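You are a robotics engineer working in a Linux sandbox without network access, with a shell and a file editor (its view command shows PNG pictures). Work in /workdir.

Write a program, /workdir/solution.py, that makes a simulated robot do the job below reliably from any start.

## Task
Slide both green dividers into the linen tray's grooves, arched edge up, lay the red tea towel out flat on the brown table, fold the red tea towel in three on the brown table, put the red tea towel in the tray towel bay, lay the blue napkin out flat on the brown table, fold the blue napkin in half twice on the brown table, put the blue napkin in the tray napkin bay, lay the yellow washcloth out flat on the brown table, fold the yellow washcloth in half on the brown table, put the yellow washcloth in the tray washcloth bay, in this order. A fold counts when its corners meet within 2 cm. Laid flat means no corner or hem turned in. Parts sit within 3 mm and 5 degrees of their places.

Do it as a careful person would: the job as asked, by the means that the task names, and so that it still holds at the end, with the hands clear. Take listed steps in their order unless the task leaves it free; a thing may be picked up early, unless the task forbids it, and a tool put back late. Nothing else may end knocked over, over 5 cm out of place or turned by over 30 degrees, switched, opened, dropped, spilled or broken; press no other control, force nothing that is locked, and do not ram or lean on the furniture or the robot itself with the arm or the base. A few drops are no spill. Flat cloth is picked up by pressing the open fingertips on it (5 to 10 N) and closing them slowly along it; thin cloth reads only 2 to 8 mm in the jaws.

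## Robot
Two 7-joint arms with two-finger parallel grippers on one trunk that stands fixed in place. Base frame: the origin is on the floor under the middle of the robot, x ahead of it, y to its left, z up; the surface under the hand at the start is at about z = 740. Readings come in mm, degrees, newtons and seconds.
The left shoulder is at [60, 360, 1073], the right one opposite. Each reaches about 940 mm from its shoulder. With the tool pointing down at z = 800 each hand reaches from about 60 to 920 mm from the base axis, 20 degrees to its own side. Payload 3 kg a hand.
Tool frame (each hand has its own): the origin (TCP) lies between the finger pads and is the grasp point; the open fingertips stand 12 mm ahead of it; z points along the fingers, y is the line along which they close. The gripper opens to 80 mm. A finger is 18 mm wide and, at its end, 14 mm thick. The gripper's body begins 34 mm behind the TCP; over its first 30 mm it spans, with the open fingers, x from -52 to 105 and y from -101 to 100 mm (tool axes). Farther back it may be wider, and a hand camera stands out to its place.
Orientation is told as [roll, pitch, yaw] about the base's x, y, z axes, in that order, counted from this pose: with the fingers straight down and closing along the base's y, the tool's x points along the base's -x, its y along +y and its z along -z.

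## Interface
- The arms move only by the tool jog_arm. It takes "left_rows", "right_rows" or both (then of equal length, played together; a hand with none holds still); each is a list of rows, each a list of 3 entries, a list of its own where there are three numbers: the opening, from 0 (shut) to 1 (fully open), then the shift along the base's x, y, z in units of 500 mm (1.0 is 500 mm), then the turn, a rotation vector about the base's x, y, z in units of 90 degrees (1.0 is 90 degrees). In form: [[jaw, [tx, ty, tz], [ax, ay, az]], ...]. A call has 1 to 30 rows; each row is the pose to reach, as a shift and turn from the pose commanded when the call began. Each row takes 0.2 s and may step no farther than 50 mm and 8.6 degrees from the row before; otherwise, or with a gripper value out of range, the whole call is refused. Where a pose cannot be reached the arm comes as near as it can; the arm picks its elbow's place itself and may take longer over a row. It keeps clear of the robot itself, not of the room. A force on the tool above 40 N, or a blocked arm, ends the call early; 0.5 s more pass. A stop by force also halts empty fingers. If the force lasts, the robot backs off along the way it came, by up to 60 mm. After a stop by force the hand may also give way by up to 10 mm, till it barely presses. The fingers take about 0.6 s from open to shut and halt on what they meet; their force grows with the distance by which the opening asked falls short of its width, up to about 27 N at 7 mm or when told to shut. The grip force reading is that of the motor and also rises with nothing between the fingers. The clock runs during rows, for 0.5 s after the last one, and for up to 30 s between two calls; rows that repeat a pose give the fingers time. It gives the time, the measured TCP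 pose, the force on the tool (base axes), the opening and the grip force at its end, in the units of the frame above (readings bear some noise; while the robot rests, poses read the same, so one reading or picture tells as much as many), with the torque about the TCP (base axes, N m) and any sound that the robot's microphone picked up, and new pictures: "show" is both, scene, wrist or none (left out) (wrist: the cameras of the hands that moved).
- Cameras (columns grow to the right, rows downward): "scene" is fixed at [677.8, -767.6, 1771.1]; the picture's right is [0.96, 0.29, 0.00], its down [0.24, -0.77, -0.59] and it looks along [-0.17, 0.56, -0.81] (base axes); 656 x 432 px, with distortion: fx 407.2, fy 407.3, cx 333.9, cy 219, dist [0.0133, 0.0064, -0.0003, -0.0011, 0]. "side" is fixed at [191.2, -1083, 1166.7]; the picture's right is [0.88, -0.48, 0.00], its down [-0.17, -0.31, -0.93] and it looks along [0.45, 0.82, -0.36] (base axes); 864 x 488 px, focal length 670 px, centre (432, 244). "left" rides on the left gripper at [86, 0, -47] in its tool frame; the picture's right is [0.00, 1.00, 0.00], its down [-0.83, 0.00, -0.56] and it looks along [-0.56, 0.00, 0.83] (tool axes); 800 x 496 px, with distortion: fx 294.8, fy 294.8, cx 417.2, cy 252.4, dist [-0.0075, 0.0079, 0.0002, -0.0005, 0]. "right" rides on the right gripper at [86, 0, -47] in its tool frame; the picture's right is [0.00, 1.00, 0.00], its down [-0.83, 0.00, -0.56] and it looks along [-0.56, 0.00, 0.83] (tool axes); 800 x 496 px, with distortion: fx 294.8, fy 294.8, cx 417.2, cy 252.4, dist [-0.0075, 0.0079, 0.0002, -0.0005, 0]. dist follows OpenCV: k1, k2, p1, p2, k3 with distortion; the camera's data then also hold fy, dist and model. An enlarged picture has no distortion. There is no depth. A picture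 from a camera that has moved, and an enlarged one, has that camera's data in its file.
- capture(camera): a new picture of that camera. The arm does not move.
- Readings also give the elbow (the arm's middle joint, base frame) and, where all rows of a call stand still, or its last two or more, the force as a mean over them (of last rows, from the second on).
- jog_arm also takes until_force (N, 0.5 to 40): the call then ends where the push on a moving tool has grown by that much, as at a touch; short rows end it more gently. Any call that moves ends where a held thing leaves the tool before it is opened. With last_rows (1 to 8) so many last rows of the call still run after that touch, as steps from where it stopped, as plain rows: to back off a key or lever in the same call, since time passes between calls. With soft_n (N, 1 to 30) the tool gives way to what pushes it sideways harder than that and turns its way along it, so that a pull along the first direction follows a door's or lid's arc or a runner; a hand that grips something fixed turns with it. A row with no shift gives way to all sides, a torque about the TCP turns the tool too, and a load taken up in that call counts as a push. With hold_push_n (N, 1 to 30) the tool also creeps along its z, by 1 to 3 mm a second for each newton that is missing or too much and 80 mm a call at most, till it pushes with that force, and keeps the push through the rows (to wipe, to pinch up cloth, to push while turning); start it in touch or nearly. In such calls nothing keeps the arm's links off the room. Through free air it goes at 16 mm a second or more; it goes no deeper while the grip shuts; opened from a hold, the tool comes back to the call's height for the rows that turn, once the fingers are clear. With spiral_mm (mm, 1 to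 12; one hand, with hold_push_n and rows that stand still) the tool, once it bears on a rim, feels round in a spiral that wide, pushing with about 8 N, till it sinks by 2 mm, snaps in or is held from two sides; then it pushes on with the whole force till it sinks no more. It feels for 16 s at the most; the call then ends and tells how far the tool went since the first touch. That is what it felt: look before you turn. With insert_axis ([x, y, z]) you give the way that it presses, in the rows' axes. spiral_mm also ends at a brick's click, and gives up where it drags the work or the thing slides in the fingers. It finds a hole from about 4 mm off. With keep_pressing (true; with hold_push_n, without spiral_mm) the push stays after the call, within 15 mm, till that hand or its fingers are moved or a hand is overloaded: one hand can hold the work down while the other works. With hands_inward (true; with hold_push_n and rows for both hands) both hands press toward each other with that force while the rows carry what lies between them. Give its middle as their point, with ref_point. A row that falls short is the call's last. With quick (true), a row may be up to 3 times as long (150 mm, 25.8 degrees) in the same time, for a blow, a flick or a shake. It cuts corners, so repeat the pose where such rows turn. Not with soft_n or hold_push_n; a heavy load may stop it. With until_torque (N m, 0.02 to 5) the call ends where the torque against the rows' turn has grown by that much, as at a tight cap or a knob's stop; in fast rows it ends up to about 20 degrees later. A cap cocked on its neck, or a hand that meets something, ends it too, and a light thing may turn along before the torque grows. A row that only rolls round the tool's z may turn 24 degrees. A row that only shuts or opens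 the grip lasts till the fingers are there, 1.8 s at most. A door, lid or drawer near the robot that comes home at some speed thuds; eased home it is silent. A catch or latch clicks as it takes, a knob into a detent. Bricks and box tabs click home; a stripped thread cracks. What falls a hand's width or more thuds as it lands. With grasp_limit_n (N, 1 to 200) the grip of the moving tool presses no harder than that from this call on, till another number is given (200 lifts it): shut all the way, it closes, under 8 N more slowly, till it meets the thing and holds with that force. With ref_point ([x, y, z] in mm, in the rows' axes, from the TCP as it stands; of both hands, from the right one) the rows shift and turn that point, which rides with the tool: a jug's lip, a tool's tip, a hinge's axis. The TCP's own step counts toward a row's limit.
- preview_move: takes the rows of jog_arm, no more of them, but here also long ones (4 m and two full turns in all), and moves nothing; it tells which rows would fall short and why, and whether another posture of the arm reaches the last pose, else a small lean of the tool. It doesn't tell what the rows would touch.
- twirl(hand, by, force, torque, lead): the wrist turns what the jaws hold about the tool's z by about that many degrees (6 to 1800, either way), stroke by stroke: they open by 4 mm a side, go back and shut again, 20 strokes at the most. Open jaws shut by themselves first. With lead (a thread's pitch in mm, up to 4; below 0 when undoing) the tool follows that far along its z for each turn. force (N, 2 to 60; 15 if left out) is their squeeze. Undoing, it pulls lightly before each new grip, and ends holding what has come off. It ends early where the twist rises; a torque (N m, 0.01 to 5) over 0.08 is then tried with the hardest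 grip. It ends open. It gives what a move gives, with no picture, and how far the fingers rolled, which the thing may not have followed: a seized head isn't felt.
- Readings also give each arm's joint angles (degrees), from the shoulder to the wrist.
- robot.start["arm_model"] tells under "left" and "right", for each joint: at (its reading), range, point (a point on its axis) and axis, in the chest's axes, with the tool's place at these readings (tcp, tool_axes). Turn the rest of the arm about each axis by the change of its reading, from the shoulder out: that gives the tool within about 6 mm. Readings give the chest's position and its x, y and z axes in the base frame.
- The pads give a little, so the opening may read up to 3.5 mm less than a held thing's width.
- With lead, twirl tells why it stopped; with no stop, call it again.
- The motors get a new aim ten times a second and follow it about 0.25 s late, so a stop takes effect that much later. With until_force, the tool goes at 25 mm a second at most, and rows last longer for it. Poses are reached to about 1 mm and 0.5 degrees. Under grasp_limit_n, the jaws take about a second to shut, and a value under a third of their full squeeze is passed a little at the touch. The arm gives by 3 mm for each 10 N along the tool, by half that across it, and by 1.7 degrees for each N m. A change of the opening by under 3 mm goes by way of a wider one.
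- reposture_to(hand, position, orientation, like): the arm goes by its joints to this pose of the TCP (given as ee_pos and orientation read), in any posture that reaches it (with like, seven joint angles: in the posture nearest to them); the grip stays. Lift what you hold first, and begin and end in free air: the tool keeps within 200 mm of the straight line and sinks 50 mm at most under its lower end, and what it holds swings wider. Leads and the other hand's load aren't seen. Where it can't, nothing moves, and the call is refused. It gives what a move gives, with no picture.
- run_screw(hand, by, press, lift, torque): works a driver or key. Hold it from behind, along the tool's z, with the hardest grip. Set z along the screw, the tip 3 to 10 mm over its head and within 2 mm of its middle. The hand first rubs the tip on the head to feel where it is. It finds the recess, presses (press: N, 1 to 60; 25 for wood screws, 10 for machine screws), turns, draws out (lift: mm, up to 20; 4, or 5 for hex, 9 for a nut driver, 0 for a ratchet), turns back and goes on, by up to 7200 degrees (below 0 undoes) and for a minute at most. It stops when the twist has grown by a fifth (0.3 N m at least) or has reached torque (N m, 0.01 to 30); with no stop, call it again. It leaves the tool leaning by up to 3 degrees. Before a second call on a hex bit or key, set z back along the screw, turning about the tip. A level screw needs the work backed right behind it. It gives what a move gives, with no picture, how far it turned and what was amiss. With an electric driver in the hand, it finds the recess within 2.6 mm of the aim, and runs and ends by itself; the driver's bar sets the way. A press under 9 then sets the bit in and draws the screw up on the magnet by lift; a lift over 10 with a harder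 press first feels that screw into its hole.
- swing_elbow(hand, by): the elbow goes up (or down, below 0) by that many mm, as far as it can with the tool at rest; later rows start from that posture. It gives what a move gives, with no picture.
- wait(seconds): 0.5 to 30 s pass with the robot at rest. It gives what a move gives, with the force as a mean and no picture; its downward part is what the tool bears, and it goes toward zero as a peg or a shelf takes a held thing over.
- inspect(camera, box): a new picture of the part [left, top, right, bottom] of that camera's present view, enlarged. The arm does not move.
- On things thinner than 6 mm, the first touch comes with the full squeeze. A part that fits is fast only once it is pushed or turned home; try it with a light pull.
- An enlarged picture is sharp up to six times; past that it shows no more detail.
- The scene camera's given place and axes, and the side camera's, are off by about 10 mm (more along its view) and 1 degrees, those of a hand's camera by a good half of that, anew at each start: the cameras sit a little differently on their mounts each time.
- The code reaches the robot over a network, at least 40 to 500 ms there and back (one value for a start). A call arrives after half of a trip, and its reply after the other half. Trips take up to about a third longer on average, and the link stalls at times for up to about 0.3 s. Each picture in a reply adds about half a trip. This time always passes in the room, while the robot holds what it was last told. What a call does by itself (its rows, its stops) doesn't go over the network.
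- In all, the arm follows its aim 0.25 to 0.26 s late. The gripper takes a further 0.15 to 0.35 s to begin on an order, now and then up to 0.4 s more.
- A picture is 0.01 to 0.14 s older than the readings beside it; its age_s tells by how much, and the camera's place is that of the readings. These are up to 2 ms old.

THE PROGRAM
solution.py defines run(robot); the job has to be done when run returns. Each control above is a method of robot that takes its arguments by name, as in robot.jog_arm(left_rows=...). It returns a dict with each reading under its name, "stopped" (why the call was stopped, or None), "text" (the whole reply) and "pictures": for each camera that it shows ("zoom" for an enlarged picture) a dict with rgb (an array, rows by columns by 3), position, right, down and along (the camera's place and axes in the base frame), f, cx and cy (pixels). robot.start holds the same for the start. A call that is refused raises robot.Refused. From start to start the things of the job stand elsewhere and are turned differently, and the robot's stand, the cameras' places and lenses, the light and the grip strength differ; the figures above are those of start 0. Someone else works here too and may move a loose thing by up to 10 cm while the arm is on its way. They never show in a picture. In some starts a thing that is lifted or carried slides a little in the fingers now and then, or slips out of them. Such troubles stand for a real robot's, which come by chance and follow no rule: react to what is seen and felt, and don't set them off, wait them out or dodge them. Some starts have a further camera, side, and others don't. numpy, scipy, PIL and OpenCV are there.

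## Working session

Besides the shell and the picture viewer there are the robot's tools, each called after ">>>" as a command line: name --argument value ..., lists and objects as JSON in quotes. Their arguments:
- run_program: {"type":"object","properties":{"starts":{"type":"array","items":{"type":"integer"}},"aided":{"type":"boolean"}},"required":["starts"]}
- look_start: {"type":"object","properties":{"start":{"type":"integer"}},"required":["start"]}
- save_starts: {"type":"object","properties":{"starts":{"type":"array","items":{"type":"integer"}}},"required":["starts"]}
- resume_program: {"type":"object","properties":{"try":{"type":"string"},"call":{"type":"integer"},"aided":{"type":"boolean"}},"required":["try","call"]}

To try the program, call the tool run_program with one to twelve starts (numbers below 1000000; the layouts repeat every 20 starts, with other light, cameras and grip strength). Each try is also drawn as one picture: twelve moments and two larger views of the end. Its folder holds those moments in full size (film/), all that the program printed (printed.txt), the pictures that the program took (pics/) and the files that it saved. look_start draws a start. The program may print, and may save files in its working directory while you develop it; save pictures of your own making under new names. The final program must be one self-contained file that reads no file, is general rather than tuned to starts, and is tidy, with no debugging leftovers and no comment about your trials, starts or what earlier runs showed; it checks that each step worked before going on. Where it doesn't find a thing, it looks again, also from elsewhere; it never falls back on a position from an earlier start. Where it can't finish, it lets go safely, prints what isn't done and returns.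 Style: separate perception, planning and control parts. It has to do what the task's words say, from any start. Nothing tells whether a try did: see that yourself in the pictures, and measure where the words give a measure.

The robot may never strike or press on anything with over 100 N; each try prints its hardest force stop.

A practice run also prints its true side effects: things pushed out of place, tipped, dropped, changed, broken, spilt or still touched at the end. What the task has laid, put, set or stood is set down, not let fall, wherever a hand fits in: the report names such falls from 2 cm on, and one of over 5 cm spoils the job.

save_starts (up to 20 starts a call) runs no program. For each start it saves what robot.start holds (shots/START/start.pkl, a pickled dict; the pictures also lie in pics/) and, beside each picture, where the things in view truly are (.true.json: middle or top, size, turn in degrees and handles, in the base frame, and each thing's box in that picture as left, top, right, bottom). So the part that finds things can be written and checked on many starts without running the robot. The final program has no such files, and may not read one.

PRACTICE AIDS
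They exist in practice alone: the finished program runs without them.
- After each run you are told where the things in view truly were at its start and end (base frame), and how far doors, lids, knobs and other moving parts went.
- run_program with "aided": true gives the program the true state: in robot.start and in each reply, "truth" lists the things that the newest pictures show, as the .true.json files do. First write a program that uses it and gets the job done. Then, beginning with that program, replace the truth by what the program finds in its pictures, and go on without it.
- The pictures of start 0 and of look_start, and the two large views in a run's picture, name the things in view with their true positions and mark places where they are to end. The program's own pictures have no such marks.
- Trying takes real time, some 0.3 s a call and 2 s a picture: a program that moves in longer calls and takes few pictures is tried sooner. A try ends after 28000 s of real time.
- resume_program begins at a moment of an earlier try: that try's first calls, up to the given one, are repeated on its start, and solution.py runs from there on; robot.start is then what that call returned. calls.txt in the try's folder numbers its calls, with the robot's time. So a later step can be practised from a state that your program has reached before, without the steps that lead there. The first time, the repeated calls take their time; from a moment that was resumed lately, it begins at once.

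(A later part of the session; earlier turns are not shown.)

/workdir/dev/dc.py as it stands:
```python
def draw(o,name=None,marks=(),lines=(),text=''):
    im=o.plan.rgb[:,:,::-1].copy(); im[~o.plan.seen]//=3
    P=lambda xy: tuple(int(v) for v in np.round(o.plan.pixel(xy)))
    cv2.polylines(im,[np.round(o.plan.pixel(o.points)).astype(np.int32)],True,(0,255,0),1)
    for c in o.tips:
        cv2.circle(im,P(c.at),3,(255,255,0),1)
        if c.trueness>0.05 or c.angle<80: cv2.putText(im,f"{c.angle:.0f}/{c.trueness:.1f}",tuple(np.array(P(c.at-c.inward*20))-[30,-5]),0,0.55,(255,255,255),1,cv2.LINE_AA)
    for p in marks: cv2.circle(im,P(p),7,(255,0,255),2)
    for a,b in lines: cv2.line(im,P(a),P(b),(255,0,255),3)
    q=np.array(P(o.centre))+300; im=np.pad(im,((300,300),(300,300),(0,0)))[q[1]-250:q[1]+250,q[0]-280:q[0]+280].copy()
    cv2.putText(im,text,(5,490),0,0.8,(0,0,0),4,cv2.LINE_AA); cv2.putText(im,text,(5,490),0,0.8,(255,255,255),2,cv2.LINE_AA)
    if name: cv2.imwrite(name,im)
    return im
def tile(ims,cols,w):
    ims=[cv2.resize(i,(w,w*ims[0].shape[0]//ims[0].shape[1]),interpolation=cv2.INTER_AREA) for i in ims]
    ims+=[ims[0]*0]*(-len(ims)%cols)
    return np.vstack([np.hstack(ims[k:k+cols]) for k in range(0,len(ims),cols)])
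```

```bash
cd /workdir; cat src/k_linen.py src/z_job.py
```

```text
# ======================================================================================
# Control: one cloth from heap to bay
# ======================================================================================

class Linen:
    """Spreads, folds and stows the cloths, judging each move by a new look."""

    PATIENCE = 4200

    def __init__(self, arms, scene):
        self.arms, self.scene, self.z = arms, scene, scene.table_z
        self.hands = ClothHands(arms, scene)
        self.waiting = list(CLOTHS)
        for cloth in CLOTHS:
            outline = self.hands.outline_in(scene.first_views["left"], cloth, SURVEY_AT["left"])
            self.hands.places[cloth] = outline.centre if outline else SURVEY_AT["left"][:2]

    def make_room(self, cloth):
        """Moves the cloths that wait their turn to free spots along the wall."""
        scene, places = self.scene, self.hands.places
        for other in self.waiting:
            for _ in range(3):
                free = [spot for spot in (vec(scene.near_x + run, scene.wall_y - 135) for run in (430, 160))
                        if all(size(spot - places[one]) > 200 for one in self.waiting if one is not other)]
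                if other is cloth or not free or places[other][1] > scene.wall_y - 185:
                    break
                grip = plan_grip("left", heap_pinch(self.hands.look(other), vec(1, 0)), self.z)
                if grip:
                    self.hands.shift(other, {"left": grip}, free[0])

    def put_away(self, cloth):
        """Takes a cloth from heap to bay, beginning anew whenever a step has left it out of shape."""
        for attempt in range(12):
            outline = self.flatten(cloth, shake=attempt > 0)
            for fold in cloth.folds:
                outline = outline and self.fold(cloth, outline, fold)
            if outline and self.stow(cloth, outline):
                self.waiting.remove(cloth)
                return
        raise Unfinished(f"the {cloth.name} would not stay folded")

    def flatten(self, cloth, shake):
        """The outline of the cloth lying flat; to shake out old folds it is first drawn by its top layer."""
        laid, tried, leeway = None, [], 0
        for count in range(30):
            if self.arms.reading["t"] > self.PATIENCE:
                break
            self.make_room(cloth)
            outline = self.hands.look(cloth)
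            moves = opening_moves(outline, cloth, laid, tried, 8 * (self.hands.misses % 3))
            if shake and not count:
                moves.insert(0, heap_move(outline))
            elif is_flat(outline, cloth, leeway):
                return outline
            # Creases that outlast several spreads keep a corner or hem from lying quite straight.
            leeway = min(leeway + 1.5 * (coverage(outline, cloth) > 0.95), 6)
            laid = self.open_out(cloth, outline, moves, laid, tried)
        raise Unfinished(f"the {cloth.name} would not lie flat")

    def open_out(self, cloth, outline, moves, laid, tried):
        """Makes the best move that the arms can manage; tells how it left the cloth."""
        hands = self.hands
        for move in moves:
            if any(pinch.at[1] > self.scene.wall_y - 125 or (pinch.at - 50 * pinch.inward)[0] < self.scene.near_x
                   for pinch in move.pinches):
                continue
            if move.kind == "trail":
                grips = plan_single(move.pinches[0], self.z)
                if not (grips and hands.hover(grips)):
                    continue
                spots = hands.trail(cloth, grips)
            else:
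                slack = 70 if move.kind == "slant" else 0 if coverage(outline, cloth) > 0.85 and min(move.beliefs) > 0.3 else 35
                grips = next((grips for grips in plan_pairs(move.pinches, self.z)
                              if hands.can_spread(cloth, grips)), None)
                if not grips:
                    continue
                spots = hands.spread(cloth, grips, slack)
            tried.append((move.kind, np.mean([pinch.at for pinch in move.pinches], axis=0), outline.area))
            if not spots:
                return laid if hands.misses else None
            beliefs = [next(belief for pinch, belief in zip(move.pinches, move.beliefs) if pinch is grip.pinch)
                       for grip in grips.values()]
            return Laid(move.kind, np.array([spots[hand] for hand in grips]), beliefs)
        raise Unfinished(f"the {cloth.name} lies out of reach")

    def fold(self, cloth, outline, fold):
        """Makes a fold; the new outline, or None if the cloth has to be spread again."""
        sides = Frame(outline).sides
        for _ in range(3):
            self.make_fold(cloth, outline, fold)
            outline = self.hands.look(cloth)
            if is_folded(outline, fold):
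                return outline
            if abs(Frame(outline).sides - sides).max() > 12 or Frame(outline).cut.max() > 12:
                break
        return None

    def make_fold(self, cloth, outline, fold):
        frame = Frame(outline, fold.way)
        route = fold_route(self.scene, fold, frame)
        options = [grips for grips in plan_pairs(line_pinches(outline, frame, fold), self.z)
                   if not fold.way[1] or grips["left"].pinch.at[0] > grips["right"].pinch.at[0]]
        grips = next(filter(self.hands.hover, options), None)
        grips = grips and self.hands.gather(cloth, grips, fold)
        if grips:
            self.hands.drape(cloth, grips, fold, route)

    def stow(self, cloth, outline):
        """Puts a folded cloth in its bay; False if it is back on the table and has to be spread again."""
        self.hands.look_in_bay(cloth)
        for _ in range(3):
            self.make_stow(cloth, outline)
            stowed = self.hands.look_in_bay(cloth)
            if stowed and is_folded(stowed, cloth.folds[-1]) and (
                    abs(self.scene.tray.local(stowed.points) - ((CLOTHS.index(cloth) - 1) * BAY_PITCH, 0)) < (97, 152)).all():
                return True
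            if stowed:
                self.take_out(cloth, stowed)
                return False
            outline = self.hands.look(cloth)
            if not is_folded(outline, cloth.folds[-1]):
                break
        return False

    def take_out(self, cloth, outline):
        """Lifts a cloth from its bay, where the hand's body fits between the dividers, onto the table."""
        for _ in range(4):
            tray = self.scene.tray
            outward = tray.along * (1 if cloth is CLOTHS[-1] else -1)
            offset = outline.plan.xy - tray.bay(CLOTHS.index(cloth))
            allowed = (abs(offset @ outward + 26) < 9) & (abs(offset @ tray.across) < 95)
            grip = (outline.mask & allowed).any() and plan_grip(
                "right", heap_pinch(outline, tray.across, allowed), self.z + TRAY_FLOOR, outward)
            if grip:
                self.hands.shift(cloth, {"right": grip}, vec(self.scene.near_x + 190, 100))
            outline = self.hands.look_in_bay(cloth)
            if not outline:
                return
        raise Unfinished(f"the {cloth.name} lies in the tray out of shape")

    def make_stow(self, cloth, outline):
        frame, deeper = Frame(outline, cloth.handle), cloth.nip.bite - BITE
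        if frame.sides[2] > 200:
            options = plan_pairs(end_pinches(outline, *frame.tips[1:3], deeper), self.z)
        else:
            grip = plan_grip("right", middle_pinch(outline, *frame.tips[1:3], deeper), self.z, vec(-1, -1))
            options = [{"right": grip}] if grip else []
        grips = next(filter(self.hands.hover, options), None)
        if grips and self.hands.pinch(cloth, grips, cloth.nip, cloth.folds[-1].layers):
            self.hands.lay_in(cloth, grips, frame.sides[1::2].mean())


# ======================================================================================
# The job
# ======================================================================================

def run(robot):
    arms, left_to_do = Arms(robot), ["fit the dividers", *(f"fold and stow the {cloth.name}" for cloth in CLOTHS)]
    try:
        scene = Scene(arms)
        scene.survey()
        arms.go("left", HOME["left"])
        DividerFitter(arms, scene).fit_both()
        left_to_do.pop(0)
        linen = Linen(arms, scene)
        for cloth in CLOTHS:
            linen.put_away(cloth)
            left_to_do.pop(0)
    except (Unfinished, robot.Refused) as trouble:
        print(f"Stopped: {trouble}. Not done: {'; '.join(left_to_do)}.")
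```

```bash
cd /workdir; cat src/a_base.py src/d_cloth.py src/g_arms.py
```

```text
"""Fits the linen tray's two dividers, then spreads, folds and stows three cloths.

Lengths are in mm, angles in degrees, places in the robot's base frame. The parts:
geometry, perception (pictures to poses and outlines), planning (poses and outlines to
grasps and paths), control (the arms) and the job that ties them together.
"""
import contextlib
import itertools
import math
from collections import namedtuple

import cv2
import numpy as np
from scipy import ndimage
from scipy.interpolate import BPoly
from scipy.optimize import least_squares
from scipy.spatial.transform import Rotation

# The robot.
HANDS = ("left", "right")
SHOULDER = {"left": (60.0, 360.0, 1073.0), "right": (60.0, -360.0, 1073.0)}
UPPER_ARM, FOREARM = 326.6, 392.8
ARM_LENGTH, ARM_FOLDED = 719.0, 235.0  # shoulder to wrist, at the most and at the least
WRIST_BACK, WRIST_ASIDE = 207.0, 88.0  # the wrist, from the TCP
FINGERTIP = 12.3                       # ahead of the TCP
FULL_OPENING = 80.0
CAMERA_AT = np.array([86.0, 0.0, -47.0])
CAMERA_ALONG = np.array([-0.559, 0.0, 0.829])
NOMINAL_TABLE = 740.0

# The tray and its dividers.
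TRAY_LENGTH, TRAY_WIDTH = 580.0, 313.0
TRAY_RIM, TRAY_FLOOR = 45.0, 8.0       # above the table
GROOVE_AT, RIB_OUTSIDE = 98.0, 12.4    # from the tray's middle, from the groove's middle
BAY_PITCH = 191.5
DIVIDER_THICK, DIVIDER_LENGTH, DIVIDER_HEIGHT = 10.0, 292.0, 52.0
ARCH_RUN, ARCH_RISE = 36.0, 15.0
REST_LENGTH, REST_WIDTH = 180.0, 80.0

# How the fingers shut on cloth: how far in from its border or a line the inner one starts, their
# opening, the inner one's share of the travel, the push on the table, how much lower the outer one
# stands and the opening at which they stop.
Nip = namedtuple("Nip", "bite opening drift press step shut", defaults=(0, 0))
HEM_NIP, LINE_NIP = Nip(30, 40, 0, 7), Nip(20, 40, 0.5, 7)
RIDGE_NIP, FOOT_NIP = Nip(20, 40, 0.5, 7, 0, 2.2), Nip(18, 36, 0.5, 5)
SPINE_NIP, STACK_NIP = Nip(46, 54, 0, 9, 2.5), Nip(46, 50, 0.5, 9)

# The cloths, in the order of their bays. For a fold the cloth is pinched along the line at a share
# of its extent from the side that lies farthest along a way, and laid down along that way; it is
# then so many layers thick and so long along x and y. A ridge of two layers is first drawn up so
# far and pinched anew. A cloth is stowed by the side that lies farthest along its handle, and is
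# drawn into its bay along its lead.
Fold = namedtuple("Fold", "way share nip layers extent draw", defaults=(0,))
Cloth = namedtuple("Cloth", "name colour length width thick folds handle nip lead")
TOWEL = Cloth("red tea towel", "red", 420.0, 252.0, 1.3,
              (Fold((1, 0), 0.672, LINE_NIP, 3, (140, 252)),), (1, 0), SPINE_NIP, (-1, 0))
NAPKIN = Cloth("blue napkin", "blue", 290.0, 290.0, 0.9,
               (Fold((0, 1), 0.503, LINE_NIP, 2, (290, 145)), Fold((1, 0), 0.503, RIDGE_NIP, 4, (145, 145), 20)),
               (1, 0), SPINE_NIP, (0, -1))
WASHCLOTH = Cloth("yellow washcloth", "yellow", 260.0, 260.0, 3.1,
                  (Fold((1, 0), 0.5, LINE_NIP, 2, (134, 262)),), (0, 1), STACK_NIP, (0, 1))
CLOTHS = (TOWEL, NAPKIN, WASHCLOTH)


class Unfinished(Exception):
    """A step could not be brought to its end."""


# ======================================================================================
# Geometry
# ======================================================================================

UP = np.array([0.0, 0.0, 1.0])
Pose = namedtuple("Pose", "at axes")


def vec(*values):
    return np.array(values, float)


def size(v):
    return float(np.linalg.norm(v))


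def unit(v):
    return np.asarray(v, float) / max(size(v), 1e-9)


def lifted(xy, z):
    """The point or points with these x and y at height z."""
    xy = np.asarray(xy, float)[..., :2]
    return np.concatenate([xy, np.full(xy.shape[:-1] + (1,), float(z))], axis=-1)


def heading(v):
    return math.degrees(math.atan2(v[1], v[0]))


def toward(angle):
    return vec(math.cos(math.radians(angle)), math.sin(math.radians(angle)))


def left_of(v):
    return vec(-v[1], v[0])


def cross2(a, b):
    return a[..., 0] * b[..., 1] - a[..., 1] * b[..., 0]


def turn(axis, angle):
    return Rotation.from_rotvec(unit(axis) * math.radians(angle)).as_matrix()


def angle_of(rotation):
    return math.degrees(Rotation.from_matrix(rotation).magnitude())


def tool(yaw=0.0, pitch=0.0, roll=0.0):
    """The tool's axes for an orientation as the robot tells it."""
    return (Rotation.from_euler("xyz", [roll, pitch, yaw], degrees=True).as_matrix()
            @ np.diag([-1.0, 1.0, -1.0]))


# ======================================================================================
# Perception: cloths
# ======================================================================================

Tip = namedtuple("Tip", "at index arms inward angle trueness")


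def cloth_tones(plan, area):
    """For each colour, where a map shows it for sure and where it may, judged against the table."""
    rgb = cv2.GaussianBlur(plan.rgb.astype(np.float32), (0, 0), 0.8)
    tone = np.log(rgb + 4)
    sample = tone[area][::7]
    warm, sandy = sample[:, 0] - sample[:, 1], sample[:, 1] - sample[:, 2]
    brown = ((warm > 0.08) & (warm < 0.5) & (sandy > 0.08) & (sandy < 0.55)
             & (abs(warm - sandy) < 0.2) & (sample[:, 1] < 5.1))
    tone -= np.median(sample[brown] if brown.sum() > 200 else sample, axis=0)
    u, v, light = tone[..., 0] - tone[..., 1], tone[..., 1] - tone[..., 2], tone.mean(-1)
    glaring = (rgb[..., 1] > 232) & (rgb.max(-1) > 246)
    sure = {"red": (u - v > 0.42) & (u > 0.25) & (light > -0.7),
            "blue": (u + v < -1.1) & (v < -0.45) & (light > -1),
            "yellow": (v - u > 0.55) & (u > -0.42) & (light > -0.3)
            | glaring & (rgb[..., 0] > 246) & (rgb[..., 2] < 200)}
    likely = {"red": (u - v > 0.24) & (light > -0.55) | glaring
              | (light > 0.5) & (v - u < 0.15) & (u + v > -0.75),
              "blue": (u + v < -0.8) & (v < -0.35) | glaring & (rgb[..., 2] > rgb[..., 0]),
              "yellow": (v - u > 0.3) & (u > -0.45) & (light > -0.1)
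              | (v - u > 0.6) & (u > -0.3) & (light > -0.9)
              | (glaring | (light > 0.6) & (u < -0.08)) & (rgb[..., 2] <= rgb[..., 0])}
    return {colour: morph(mask & area, cv2.MORPH_OPEN, 2) for colour, mask in sure.items()}, likely


def cloth_mask(plan, colour, area, wood=False):
    """The region of a map that the cloth of this colour covers, or None; pale wood can look yellow."""
    area = area & plan.seen
    if area.sum() < 5000:
        return None
    sure, likely = cloth_tones(plan, area)
    sure["yellow"] &= np.logical_not(wood)
    if not sure[colour].any():
        return None
    distance = {name: ndimage.distance_transform_edt(~mask) for name, mask in sure.items() if mask.any()}
    nearest = distance[colour] < np.min(list(distance.values()), axis=0) + 3
    mask = likely[colour] & area & nearest & (distance[colour] < (42 if colour == "red" else 120))
    mask = morph(ndimage.binary_fill_holes(morph(mask, cv2.MORPH_CLOSE, 2)), cv2.MORPH_OPEN, 1)
    labels, count = ndimage.label(mask)
    mask = labels == 1 + np.argmax(np.bincount(labels[sure[colour]], minlength=count + 2)[1:])
    return mask if mask.sum() > 3000 else None


def bay_mask(plan, colour, area):
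    """The region of a map of the tray that the cloth of this colour covers, or None; judged against the wood."""
    rgb = cv2.GaussianBlur(plan.rgb.astype(np.float32), (0, 0), 0.8)
    u, v = np.moveaxis(-np.diff(np.log(rgb + 4)), -1, 0)
    area = area & plan.seen
    wooden = area & (u > 0) & (u < 0.42) & (v > 0.28) & (v < 0.75)
    if wooden.sum() > 500:
        u, v = u - np.median(u[wooden]), v - np.median(v[wooden])
    mask = {"red": (u - v > 0.22) & (v < -0.1),
            "blue": (u + v < -0.6) & (v < -0.35) & (v - u < 0.4) & (rgb[..., 2] >= rgb[..., 1] - 1),
            "yellow": (u > -0.42) & (v - u > 0.28 + 2 * np.maximum(u, 0)) | (rgb[..., :2].min(-1) > 238)}
    mask = morph(ndimage.binary_fill_holes(morph(mask[colour] & area, cv2.MORPH_CLOSE, 1)), cv2.MORPH_OPEN, 2)
    labels, count = ndimage.label(mask)
    mask = labels == 1 + np.argmax(np.bincount(labels.ravel(), minlength=count + 2)[1:])
    return mask if mask.sum() > 6000 else None


def fit_line(points):
    """A point on the best line, its direction from first to last, and the scatter about it."""
    middle = points.mean(0)
    _, spread, ways = np.linalg.svd(points - middle, full_matrices=False)
    return middle, ways[0] * np.sign(ways[0] @ (points[-1] - points[0])), spread[1] / math.sqrt(len(points))


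def bell(value, width):
    return math.exp(-0.5 * (value / width) ** 2)


class Outline:
    """A cloth's border on the table, counter-clockwise with a point every millimetre."""

    def __init__(self, plan, mask):
        self.plan, self.mask = plan, mask
        self.area, self.centre = float(mask.sum()), plan.xy[mask].mean(0)
        self.cut_off = (mask & ~ndimage.binary_erosion(plan.seen, iterations=3)).sum() > 20
        loop = ndimage.gaussian_filter1d(plan.place(max(contours(mask), key=len)), 1.5, axis=0, mode="wrap")
        loop = loop if cross2(loop, np.roll(loop, -1, 0)).sum() > 0 else loop[::-1]
        loop = np.vstack([loop, loop[:1]])
        run = np.r_[0, np.cumsum(np.linalg.norm(np.diff(loop, axis=0), axis=1))]
        self.points = np.column_stack([np.interp(np.arange(run[-1]), run, values) for values in loop.T])
        before = self.points - np.roll(self.points, 16, 0)
        after = np.roll(self.points, -16, 0) - self.points
        bend = np.degrees(np.arctan2(cross2(before, after), (before * after).sum(1)))
        peaks = (bend > 30) & (bend >= ndimage.maximum_filter1d(bend, 31, mode="wrap"))
        self.tips = [self.tip(index) for index in np.flatnonzero(peaks)]

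    def arc(self, first, last):
        """The border's points from one index on to another."""
        count = len(self.points)
        return self.points[(first + np.arange((last - first) % count + 1)) % count]

    def tip(self, index):
        """A bend of the border, with how much it looks like one of the cloth's own corners."""
        (a, back, rough_a), (b, on, rough_b) = (fit_line(self.arc(index - 36, index - 5)[::-1]),
                                                fit_line(self.arc(index + 5, index + 36)))
        angle, at = math.degrees(math.acos(np.clip(back @ on, -1, 1))), self.points[index]
        meet = a + back * cross2(b - a, on) / cross2(back, on) if 12 < angle < 168 else at
        blunt = np.linalg.norm(self.arc(index - 8, index + 8) - meet, axis=1).min()
        trueness = (bell(angle - 89, 12) * bell(max(blunt - 2, 0), 2.5)
                    * bell(max(rough_a, rough_b, 0.45) - 0.45, 0.8))
        inward = unit(back + on) if angle < 120 else unit(left_of(on - back))
        return Tip(meet if blunt < 4 else at, index, (back, on), inward, angle, trueness)

    def covers(self, xy):
        """True for those places that lie on the cloth."""
        column, row = np.moveaxis(np.clip(np.round(self.plan.pixel(xy)).astype(int), 0, len(self.mask) - 1), -1, 0)
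        return self.mask[row, column]

    def box(self):
        """The corners of the smallest rectangle round the cloth."""
        return cv2.boxPoints(cv2.minAreaRect(self.points.astype(np.float32))).astype(float)

    def corners(self):
        """The border's outermost points toward the four corners of its box, counter-clockwise."""
        box = self.box()
        ways = [unit(box[k] - box[k - 1]) + unit(box[k] - box[(k + 1) % 4]) for k in range(4)]
        return sorted((self.tip(int(np.argmax(self.points @ way))) for way in ways), key=lambda tip: tip.index)


class Frame:
    """The four-sided figure that an outline's straight sides make, and how far the outline strays."""

    def __init__(self, outline, way=(1, 0)):
        tips = outline.corners()
        first = max(range(4), key=lambda k: (tips[k - 1].at + tips[k].at) @ way)
        self.tips = [tips[(first + k) % 4] for k in (-2, -1, 0, 1)]
        arcs = [outline.arc(self.tips[k - 1].index, self.tips[k].index) for k in range(4)]
        lines = [fit_line(arc[len(arc) // 8:len(arc) - len(arc) // 8]) for arc in arcs]
        self.corners = np.array([a + u * cross2(b - a, v) / max(cross2(u, v), 0.1)
                                 for (a, u, _), (b, v, _) in zip(lines, lines[1:] + lines[:1])])
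        self.sides = np.linalg.norm(self.corners - np.roll(self.corners, 1, 0), axis=1)
        self.cut = np.array([np.linalg.norm(outline.points - corner, axis=1).min() * (not outline.covers(corner))
                             for corner in self.corners])
        self.bulge = max(abs(cross2(way, arc - at)).max() for arc, (at, way, _) in zip(arcs, lines))


def is_flat(outline, cloth, leeway=0.0):
    """True if the whole cloth shows, its length along x, with square corners and straight hems."""
    frame = Frame(outline)
    error = frame.sides - (cloth.width, cloth.length) * 2
    return (frame.cut.max() < 7.8 + leeway and frame.bulge < 11 + 1.5 * leeway
            and error.min() > -8 - 0.018 * cloth.length - leeway / 2 and error.max() < 13)


def is_folded(outline, fold):
    """True if the outline is the one that this fold makes when the corners meet."""
    frame = Frame(outline)
    sides = vec(*fold.extent[::-1] * 2)
    error = frame.sides - sides
    return frame.cut.max() < 15 and frame.bulge < 15 and error.min() > -15 and (error < np.where(sides > 200, 18, 13)).all()

# ======================================================================================
# Control: the arms
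# ======================================================================================

Step = namedtuple("Step", "at axes opening", defaults=(None, None, None))
FLYING_Z = NOMINAL_TABLE + 140


def between(a, b, share):
    change = Rotation.from_matrix(b.axes @ a.axes.T).as_rotvec()
    return Pose(a.at + share * (b.at - a.at),
                Rotation.from_rotvec(share * change).as_matrix() @ a.axes)


def raised(pose, by):
    return Pose(pose.at + by * UP, pose.axes)


class Arms:
    """Moves the hands through poses in the base frame and takes their pictures."""

    def __init__(self, robot):
        self.robot, self.reading = robot, robot.start
        self.aim = {hand: self.pose(hand) for hand in HANDS}
        self.opening = {hand: FULL_OPENING for hand in HANDS}
        self.mount = {hand: np.zeros(6) for hand in HANDS}

    def pose(self, hand):
        roll, pitch, yaw = self.reading[hand + "_orientation"]
        return Pose(vec(*self.reading[hand + "_ee_pos"]), tool(yaw, pitch, roll))

    def width(self, hand):
        return self.reading[hand + "_gripper_width"]

    def force(self, hand):
        return vec(*self.reading[hand + "_contact_force"])

    @staticmethod
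    def blend(hand, start, goal, share):
        """The pose part of the way, turning through the wrist's range and not past its stop."""
        spin = twist(hand, goal) - twist(hand, start)
        spin += easy_yaw(hand, goal.at) - easy_yaw(hand, start.at)
        pose = between(start, Pose(goal.at, turn(UP, -spin) @ goal.axes), share)
        return within_reach(hand, Pose(pose.at, turn(UP, share * spin) @ pose.axes))

    def rows(self, paths, step):
        """For each hand, a pose and an opening per row; the hands pass their steps together."""
        rows = {hand: [(self.aim[hand], self.opening[hand])] for hand in paths}
        for steps in zip(*paths.values()):
            legs, count = {}, 1
            for hand, (at, axes, opening) in zip(paths, (Step(*s) for s in steps)):
                start, before = rows[hand][-1]
                goal = Pose(start.at if at is None else at, start.axes if axes is None else axes)
                way = [self.blend(hand, start, goal, share) for share in np.linspace(0, 1, 21)]
                for a, b in zip(way, way[1:]):
                    count = max(count, math.ceil(20 * size(b.at - a.at) / step),
                                math.ceil(20 * angle_of(b.axes @ a.axes.T) / 8.3))
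                legs[hand] = (start, goal, before if opening is None else opening)
            for hand, (start, goal, opening) in legs.items():
                for k in range(1, count + 1):
                    pose, last = self.blend(hand, start, goal, k / count), rows[hand][-1][0]
                    parts = math.ceil(size(pose.at - last.at) / 49.5)
                    rows[hand].append((pose if parts < 2 else between(last, pose, 1 / parts), opening))
        return {hand: hand_rows[1:] for hand, hand_rows in rows.items()}

    def orders(self, rows):
        """The rows as the robot takes them: shifts and turns from the present aim."""
        return {hand + "_rows": [
            [opening / FULL_OPENING, ((pose.at - self.aim[hand].at) / 500).tolist(),
             (Rotation.from_matrix(pose.axes @ self.aim[hand].axes.T).as_rotvec(True) / 90).tolist()]
            for pose, opening in hand_rows] for hand, hand_rows in rows.items()}

    def can_move(self, paths):
        """Asks the robot whether it would get through these steps."""
        rows = {hand: r[::-math.ceil(len(r) / 30)][::-1] for hand, r in self.rows(paths, 48).items()}
        try:
            return "fall short" not in self.robot.preview_move(**self.orders(rows))["text"]
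        except self.robot.Refused:
            return True

    def move(self, paths, step=48, hold=0, **options):
        """Runs each hand's list of steps; False if the robot ended the move early."""
        rows = {hand: r + r[-1:] * hold for hand, r in self.rows(paths, step).items()}
        for first in range(0, max(map(len, rows.values())), 30):
            part = {hand: r[first:first + 30] for hand, r in rows.items()}
            orders = self.orders(part)
            for hand in rows:
                self.aim[hand], self.opening[hand] = part[hand][-1]
            self.reading = self.robot.jog_arm(**orders, **options)
            yielding = "hold_push_n" in options or "soft_n" in options
            astray = any(size(self.pose(hand).at - self.aim[hand].at) > 9 for hand in rows)
            failed = bool(self.reading["stopped"]) or astray and not yielding
            if failed:
                break
        for hand in rows:
            # Rows count from the commanded pose, which the robot does not tell: estimate it.
            self.aim[hand] = between(self.aim[hand], self.pose(hand), 1 if failed or yielding else 0.6)
        return not failed

    def tuck_elbow(self):
        """Swings the left elbow up if it has drifted out to its side, where the wall stands."""
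        if self.reading["left_elbow"][1] > SHOULDER["left"][1] + 105 and abs(self.reading["left_joint angles"][2]) > 30:
            with contextlib.suppress(self.robot.Refused):
                self.reading = self.robot.swing_elbow(hand="left", by=60)

    def fly(self, hand, pose):
        """Takes a hand through free air by its joints, so that its elbow stays up and off the wall."""
        pose, start = within_reach(hand, pose), self.robot.start
        if size(self.aim[hand].at - pose.at) < 8 and angle_of(self.aim[hand].axes @ pose.axes.T) < 3:
            return True
        self.tuck_elbow()
        if self.aim[hand].at[2] < FLYING_Z - 20:
            self.rise([hand], FLYING_Z - self.aim[hand].at[2])
        posture = upright_posture(start["arm_model"][hand], vec(*start["chest position"]), hand, pose)
        angles = Rotation.from_matrix(pose.axes @ tool().T).as_euler("xyz", degrees=True)
        try:
            self.reading = self.robot.reposture_to(hand=hand, position=pose.at.tolist(),
                                                   orientation=angles.tolist(), like=posture.tolist())
        except self.robot.Refused:
            return False
        self.aim[hand] = self.pose(hand)
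        return size(self.aim[hand].at - pose.at) < 10

    def go(self, hand, pose=None, opening=None, **options):
        return self.move({hand: [Step(*(pose or (None, None)), opening)]}, **options)

    def rise(self, hands, by, **options):
        return self.move({hand: [raised(self.aim[hand], by)] for hand in hands}, **options)

    def settle(self, hand, pose, within=0.8):
        """Repeats an order till the hand stands where it is wanted."""
        for _ in range(4):
            now = self.pose(hand)
            if size(now.at - pose.at) < within and angle_of(now.axes @ pose.axes.T) < 0.4 * within:
                break
            self.go(hand, pose, hold=1)

    def push_down(self, hand, force, rows, **options):
        """Lets the hand sink till it bears on something with this force."""
        return self.go(hand, hold=rows, hold_push_n=force, insert_axis=[0, 0, -1], **options)

    def picture(self, hand, box=None):
        reply = (self.robot.inspect(camera=hand, box=box) if box
                 else self.robot.capture(camera=hand))
        return next(iter(reply["pictures"].values()))

    def view(self, hand, zoom=None):
        """The hand camera's present view; with zoom, the half width of a box about its middle."""
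        box = None
        if zoom:
            camera = self.robot.start["pictures"][hand]
            x, y, half = camera["cx"], camera["cy"], zoom * camera["f"]
            bottom = min(y + 0.62 * half, y + 0.37 * camera["f"])
            box = [int(x - half), max(int(bottom - 1.24 * half), 0), int(x + half), int(bottom)]
        return View(self.picture(hand, box), self.mount[hand])

    def view_from(self, hand, pose, zoom=None):
        self.fly(hand, pose)
        self.go(hand, pose, FULL_OPENING, hold=1)
        return self.view(hand, zoom)
```

```bash
cd /workdir; cat dev/x17.py; cat dev/xc.py; cat dev/build.sh; cat /tmp/d7.py; ls runs/032_start0 runs/032_start9 runs/032_start15
```

```text
LIMIT=320; END=385
# tilt, tilt after the nudge, outer edge beyond hem, nudge, press, kind
V=dict(W12=(12,12,10,10,7,''),W17=(17,17,7,7,7,''),WR=(6,17,7,13,7,''),WN=(17,17,3,9,7,''),FS=(12,12,-5,0,6,'fast'),SS=(12,12,-5,0,5,'slow'),E=(17,17,7,0,7,''),H=(12,12,-6,0,20,''))
ORDER='W12 FS W17 WR SS WN W12 FS W17 WR SS H E'.split()
PLAN={0:0,5:1,4:2,10:3,11:4,6:5,17:7,7:9,9:'T',16:'T',19:'W0',15:'W1'}
_flat=is_flat
def is_flat(o,c,l): return _flat(o,c,l+4)
def mkgrip(hand,g,at,z,outward,tilt):
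    axes=tipped(outward,tilt)@tool(g.yaw); return Grip(Pinch(at,g.pinch.inward),g.yaw,axes,tip_pose(at,z+7*size(axes[:2,2]),axes))
def remeasure(H,G,way):
    arms=H.arms; arms.move({h:[Step(*raised(closing_pose(g,RIDGE_NIP,40),48),40)] for h,g in G.items()},step=30,hold=1); E={}
    for h,out in zip(HANDS,(way,-way)):
        g=G[h]; o=H.outline_in(arms.view(h),NAPKIN,g.pinch.at); runs=np.arange(50,-40,-.5)
        e=[runs[np.argmax(o.covers(g.pinch.at+a*g.pinch.inward+runs[:,None]*out))]-1 for a in (7,-47)] if o else [9,9]
        log('NOTE mid edge',h,e); E[h]=g.pinch.at+np.clip(np.mean(e),-25,35)*out
    return E
def trial(H,G,way,name,last=False):
    arms=H.arms; t1,t2,d,nudge,press,kind=V[name]; E=remeasure(H,G,way)
    def grips(n,t,s=0): return {'left':mkgrip('left',G['left'],E['left']+(s-10.5)*way,H.z,way,12),'right':mkgrip('right',G['right'],E['right']+(9-d+n+s)*way,H.z,-way,t)}
    hs=dict.fromkeys(HANDS,8.)
    def st(g,w,up=0): return {h:Step(*raised(closing_pose(g[h],RIDGE_NIP,40),hs[h]+up),w) for h in HANDS}
    def push(g,stages,n=press,**k):
        r=arms.move(in_step(*stages),hold_push_n=n,insert_axis=[0,0,-1],**k); hs.update({h:arms.aim[h].at[2]-closing_pose(g[h],RIDGE_NIP,40).at[2] for h in HANDS}); return r
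    g0,g1=grips(0,t1),grips(nudge,t2); arms.move(in_step(st(g0,40)),step=25,hold=1)
    push(g1,[st(g0,40)]*6+([st(grips(nudge*k/4,t1),40) for k in (1,2,3,4)]+[st(grips(nudge,(t1+t2)/2),40),st(g1,40)] if nudge else [st(g1,40)]*2))
    near(arms,['right'],name+'-a'); g2=g1
    if kind=='fast': g2=grips(0,t1,112); push(g2,[st(grips(0,t1,28*k),2.2) for k in (1,2,3,4,4,4)])
    elif kind=='slow': g2=grips(0,t1,108); push(g2,[st(grips(0,t1,12*min(k,9)),0) for k in range(1,11)],grasp_limit_n=6.5)
    else: push(g2,[st(g1,w) for _,w in closing_steps(RIDGE_NIP,40)])
    for _ in range(3):
        if max(map(arms.width,HANDS))>13: log('NOTE mid again',[arms.width(h) for h in HANDS]); push(g2,[st(g2,w) for _,w in closing_steps(RIDGE_NIP,max(map(arms.width,HANDS)))],grasp_limit_n=200)
    near(arms,['right'],name+'-b')
    if not arms.move(in_step(st(g2,2.2,16)),step=8,hold=1,**({'grasp_limit_n':200} if kind=='slow' else {})): arms.move(in_step(st(g2,2.2,16)),step=8,hold=1)
    log('NOTE T',name,*['%.1f/%.0f'%(arms.width(h),arms.reading[h+'_finger_force']) for h in HANDS]); near(arms,['right'],name+'-c%.1f_%.0f'%(arms.width('right'),arms.reading['right_finger_force']))
    if last: arms.move({h:[Step(opening=0)] for h in HANDS}); return g2
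    arms.move(in_step(st(g1,2.2,16),st(g1,2.2,2),st(g1,7,2)),step=14)
    push(g0,[st(g1,w) for w in (7,7,7,12,17,22,27,32,37,42,42)]+([st(grips(nudge*k/3,t2),42) for k in (2,1,0,0)] if nudge else []),6)
    return g0
def EXP(robot,key):
    T,N,W=CLOTHS
    arms,scene=bare_scene(robot); L=Linen(arms,scene); instrument(L,LIMIT); H=L.hands; plan=PLAN[key]
    if isinstance(plan,int):
        c=N; o=L.flatten(N,shake=False); L.make_fold(N,o,N.folds[0]); o=H.look(N); log('NOTE FOLD blue 2',desc(o))
        f=N.folds[1]; frame=Frame(o,f.way); G=next(filter(H.hover,plan_pairs(line_pinches(o,frame,f),H.z))); way=unit(G['left'].pinch.at-G['right'].pinch.at)
        for k in range(plan,plan+13):
            last=arms.reading['t']>END or k==plan+12; G=trial(H,G,way,ORDER[k%len(ORDER)],last)
            if last: break
        LAST['two']=True; f=f._replace(draw=0); H.drape(N,G,f,fold_route(scene,f,frame)); LAST['tag']='F4'; o=H.look(N); log('NOTE far',desc(o)); return
    c=T if plan=='T' else W; scene.rest_y-=45; Linen.PATIENCE=LIMIT+20; o=L.flatten(c,shake=False); L.make_fold(c,o,c.folds[0]); o=H.look(c); log('NOTE far',desc(o))
    if coverage(o,c)>1.3/c.folds[-1].layers: return
    if c is W:
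        K=[Nip(46,54,0,9,4.5),Nip(46,52,.5,9,4.5),Nip(60,67,.25,9,4.5),Nip(36,43,0,9,4.5)]; first=int(plan[1])
        for k in [2,3,1-first,first]*2:
            if arms.reading['t']>END-10: break
            nip=K[k]; fr=Frame(o,c.handle); g={'right':plan_grip('right',middle_pinch(o,*fr.tips[1:3],nip.bite-BITE),H.z,vec(-1,-1))}; H.hover(g)
            if H.pinch(c,g,nip,2):
                w=arms.width('right'); arms.rise(['right'],35,step=12,hold=2); wide(arms,['right'],'K%d'%k); log('NOTE T K%d'%k,w,arms.width('right')); arms.rise(['right'],-27,step=12); H.back_off(g,-g['right'].pinch.inward)
            LAST['tag']='F2'; o=H.look(c); log('NOTE far',desc(o))
        Cloth.nip=property(lambda c:K[first])
    L.make_stow(c,o); H.look_in_bay(c); b=scene.tray.bay(CLOTHS.index(c))
    if c is T: peek(arms,'right',viewpoint(vec(b[0],b[1]+115,752),190,-90,4),'bay')
def bare_scene(robot):
    arms=Arms(robot); scene=Scene(arms); scene.survey(); arms.go("left", HOME["left"]); d=scene.tray.middle-(625,-480); scene.rest_y=40+d[1]; scene.rest_at=vec(780,-140)+d
    log('scene',scene.table_z,scene.near_x,scene.wall_y,scene.rest_y); return arms,scene
def wide(arms,hands,tag,box=(167,168,667,478),px=(600,372)):
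    for h in hands:
        p=SPY[0].r.inspect(camera=h,box=list(box))['pictures']['zoom']
        cv2.imwrite(f'f{SPY[0].n:03d}_{tag}_{h[0]}.jpg',cv2.resize(p['rgb'][:,:,::-1],px,interpolation=cv2.INTER_AREA))
def near(arms,hands,tag): wide(arms,hands,tag,(247,200,587,410))
def peek(arms,h,pose,tag):
    if feasible(h,pose) and arms.fly(h,pose):
        arms.go(h,pose,80,hold=1); p=arms.picture(h,[237,140,597,340])
        cv2.imwrite(f'c{SPY[0].n:03d}_{tag}_{h[0]}.jpg',cv2.resize(p['rgb'][:,:,::-1],(720,400),interpolation=cv2.INTER_AREA))
        pickle.dump(({k:v for k,v in p.items() if k!='rgb'},p['rgb'].shape,arms.mount[h]),open(f'c{SPY[0].n:03d}_{tag}_{h[0]}.pkl','wb'))
    else: log('NOTE nopeek',tag,h)
def close_look(arms,o,tag,hands=HANDS):
    lo,hi=o.points[:,1].min(),o.points[:,1].max()
    P={'left':viewpoint(vec(o.centre[0],hi-15,742),150,-90,-12),'right':viewpoint(vec(o.centre[0],lo+15,742),150,90,-12)}
    if P['left'].at[1]>480: P['left']=viewpoint(vec(o.centre[0],hi-15,742),170,-90,5)
    for h in hands: peek(arms,h,P[h],tag)
def desc(o):
    f=Frame(o); b=o.box(); s=[b[1]-b[0],b[2]-b[1]]; s.sort(key=lambda v:-abs(unit(v)[0]))
    return ' '.join('%d'%s for s in f.sides)+' c%d b%d'%(f.cut.max(),f.bulge)+' B%.0fx%.0f'%(size(s[0]),size(s[1]))
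def instrument(L,limit):
    arms,H=L.arms,L.hands; Linen.PATIENCE=limit
    def mark(what,hands):
        who=sys._getframe(1).f_code.co_name
        if who in('lay_in','back_off') or who=='drape' and LAST.get('two'):
            wide(arms,list(hands),who[:3]+what); log('NOTE',who,what,[arms.width(h) for h in hands])
    H.mark=mark
    LAST['athold']=lambda hands: LAST.get('two') and near(arms,list(hands),'shut')
    def bay(o,s,c):
        log('NOTE BAY',c.colour,o and desc(o),s.scene.tray.middle,round(s.scene.tray.angle,1))
        if o:
            im=o.plan.rgb[:,:,::-1].copy(); truth(c,'bay'); pickle.dump((cv2.imencode('.png',im)[1],o.plan.origin,s.scene.tray.middle,s.scene.tray.angle),open(f'bay{SPY[0].n:03d}{c.colour[0]}.pkl','wb'))
            im=cv2.resize(im[70:330,30:370],None,fx=1.5,fy=1.5,interpolation=cv2.INTER_CUBIC); cv2.putText(im,desc(o)+' '+LAST.get('var',''),(5,380),0,.7,(255,255,255),2); cv2.imwrite(f'b{SPY[0].n:03d}{c.colour[0]}.jpg',im)
    wrap(ClothHands,'look_in_bay',bay)
    def folded(r,s,c,o,f): LAST['tag']='F%d'%f.layers
    wrap(Linen,'make_fold',folded)
    wrap(Linen,'fold',lambda r,s,c,o,f: log('NOTE FOLD',c.colour,f.layers,bool(r),desc(LAST['o']),'t=%d'%arms.reading['t']))
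    wrap(Linen,'flatten',lambda r,s,c,**k: log('NOTE FLAT',c.colour,desc(r),'t=%d'%arms.reading['t']))
def top_look(H,c,tag):
    arms=H.arms; o=H.look(c); log('NOTE far',is_folded(o,c.folds[-1]),desc(o)); spot=H.places[c]; H.clear_for(['right'])
    v=arms.view_from('right',overhead('right',lifted(spot,H.z),290 if c is NAPKIN else 330,180 if c is NAPKIN else 180),0.6)
    o2=H.outline_in(v,c,spot); o2=o2 if o2 and not o2.cut_off else o
    i,j=np.round(o2.plan.pixel(o2.centre)).astype(int)[::-1]; r=115 if c is NAPKIN else 160
    im=o2.plan.rgb[i-r:i+r,j-r:j+r,::-1]; pickle.dump((cv2.imencode('.png',im)[1],np.packbits(o2.mask[i-r:i+r,j-r:j+r])),open(f'top{SPY[0].n:03d}{c.colour[0]}.pkl','wb'))
    im=cv2.resize(im,(460,460),interpolation=cv2.INTER_CUBIC)
    cv2.putText(im,desc(o2),(5,452),0,.65,(255,255,255),2); cv2.imwrite(f't{SPY[0].n:03d}_{tag}.jpg',im); log('NOTE top',tag,desc(o2))
    close_look(arms,o,tag,['right']); return o
#!/bin/bash
# build.sh [experiment file]: dev build with logging
cd /workdir; cat src/*.py dev/keys.py dev/debug.py dev/dc.py dev/dbg2.py $@ > solution.py; python3 -m py_compile solution.py && python3 -m pyflakes solution.py 2>/dev/null | head -20
exec(open('/workdir/dev/dry.py').read())
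O={k:(c,dict(c.__dict__)) for k,c in (('L',Linen),('H',ClothHands))}
for key in map(int,sys.argv[1:]):
    for c,d in O.values():
        for n,f in d.items():
            if callable(f): setattr(c,n,f)
    fk,L=fake(); bare_scene=quick_scene=lambda r:(L.arms,L.scene); state={}
    fk.r.update(left_ft_torque=[0,0,0],right_ft_torque=[0,0,0])
    def lk(s,c):
        tag=LAST.get('tag') or ('B' if not state.get((c,'first')) else None); state[c,'first']=1
        if tag and len(tag)==2 and tag[0] in 'rb': tag={'r':'F3','b':'F4'}[tag[0]]
        if sys._getframe(1).f_code.co_name=='top_look': tag='F%d'%c.folds[-1].layers
        R={('red',None):(355,775,10,262),('red','F3'):(412,552,10,262),('blue',None):(352,642,10,300),('blue','F2'):(410,700,66,216),('blue','F4'):(460,605,128,274),('yellow',None):(352,612,10,270),('yellow','F2'):(342,476,-130,130)}
        o=rect(*R.get((c.colour,tag),(400,600,50,300))); _looked(o,s,c); return o
    def lb(s,c):
        s.clear_for(['right']); n=state[c]=state.get(c,0)+1
        if n in(1,): return None
        b=s.scene.tray.bay(CLOTHS.index(c)); e=vec(*c.folds[-1].extent)/2
        o=rect(500-e[0],500+e[0],-e[1],e[1]); p=o.plan; p.origin=p.origin+b-(500,0); p.xy=p.xy+b-(500,0); return Outline(p,o.mask)
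    SAVE=False; ClothHands.look=lk; ClothHands.look_in_bay=lb; Linen.make_room=lambda s,c:None; LIMIT=5000; ClothHands.outline_in=lambda *a:None
    fk.start['pictures']['zoom']=fk.start['pictures']['left']
    EXP(SPY[0],key); print(key,round(fk.r['t']),len(fk.worst),*fk.worst[:14],sep='\n  ')
runs/032_start0:
calls.txt
f109_W12-a_r.jpg
f113_W12-b_r.jpg
f114_W12-c2.6_7_r.jpg
f121_FS-a_r.jpg
f122_FS-b_r.jpg
f123_FS-c3.7_6_r.jpg
f130_W17-a_r.jpg
f131_W17-b_r.jpg
f132_W17-c3.8_10_r.jpg
f139_WR-a_r.jpg
f142_WR-b_r.jpg
f143_WR-c4.2_10_r.jpg
f150_SS-a_r.jpg
f151_SS-b_r.jpg
f152_SS-c3.7_6_r.jpg
f155_drahang_l.jpg
f155_drahang_r.jpg
f156_dralaid_l.jpg
f156_dralaid_r.jpg
film
film.png
log.txt
o010r.jpg
o020b.jpg
o031y.jpg
o041b.jpg
o056b.jpg
o068b.jpg
o088b.jpg
o102b.jpg
o163b.jpg
p010.pkl
p020.pkl
p031.pkl
p041.pkl
p056.pkl
p068.pkl
p088.pkl
p102.pkl
p163.pkl
pics
printed.txt
solution.py

runs/032_start15:
calls.txt
film
film.png
log.txt
o010r.jpg
o020b.jpg
o030y.jpg
o039y.jpg
o048y.jpg
o059y.jpg
o070y.jpg
o082y.jpg
o093y.jpg
o108y.jpg
o119y.jpg
p010.pkl
p020.pkl
p030.pkl
p039.pkl
p048.pkl
p059.pkl
p070.pkl
p082.pkl
p093.pkl
p108.pkl
p119.pkl
pics
printed.txt
solution.py

runs/032_start9:
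b115r.jpg
bay115r.pkl
c118_bay_r.jpg
c118_bay_r.pkl
calls.txt
f105_layleg_l.jpg
f105_layleg_r.jpg
f107_layleg_l.jpg
f107_layleg_r.jpg
f108_layleg_l.jpg
f108_layleg_r.jpg
f109_bacopen_l.jpg
f109_bacopen_r.jpg
film
film.png
log.txt
o010b.jpg
o020r.jpg
o031y.jpg
o041r.jpg
o056r.jpg
o071r.jpg
o085r.jpg
o100r.jpg
p010.pkl
p020.pkl
p031.pkl
p041.pkl
p056.pkl
p071.pkl
p085.pkl
p100.pkl
pics
printed.txt
solution.py
```

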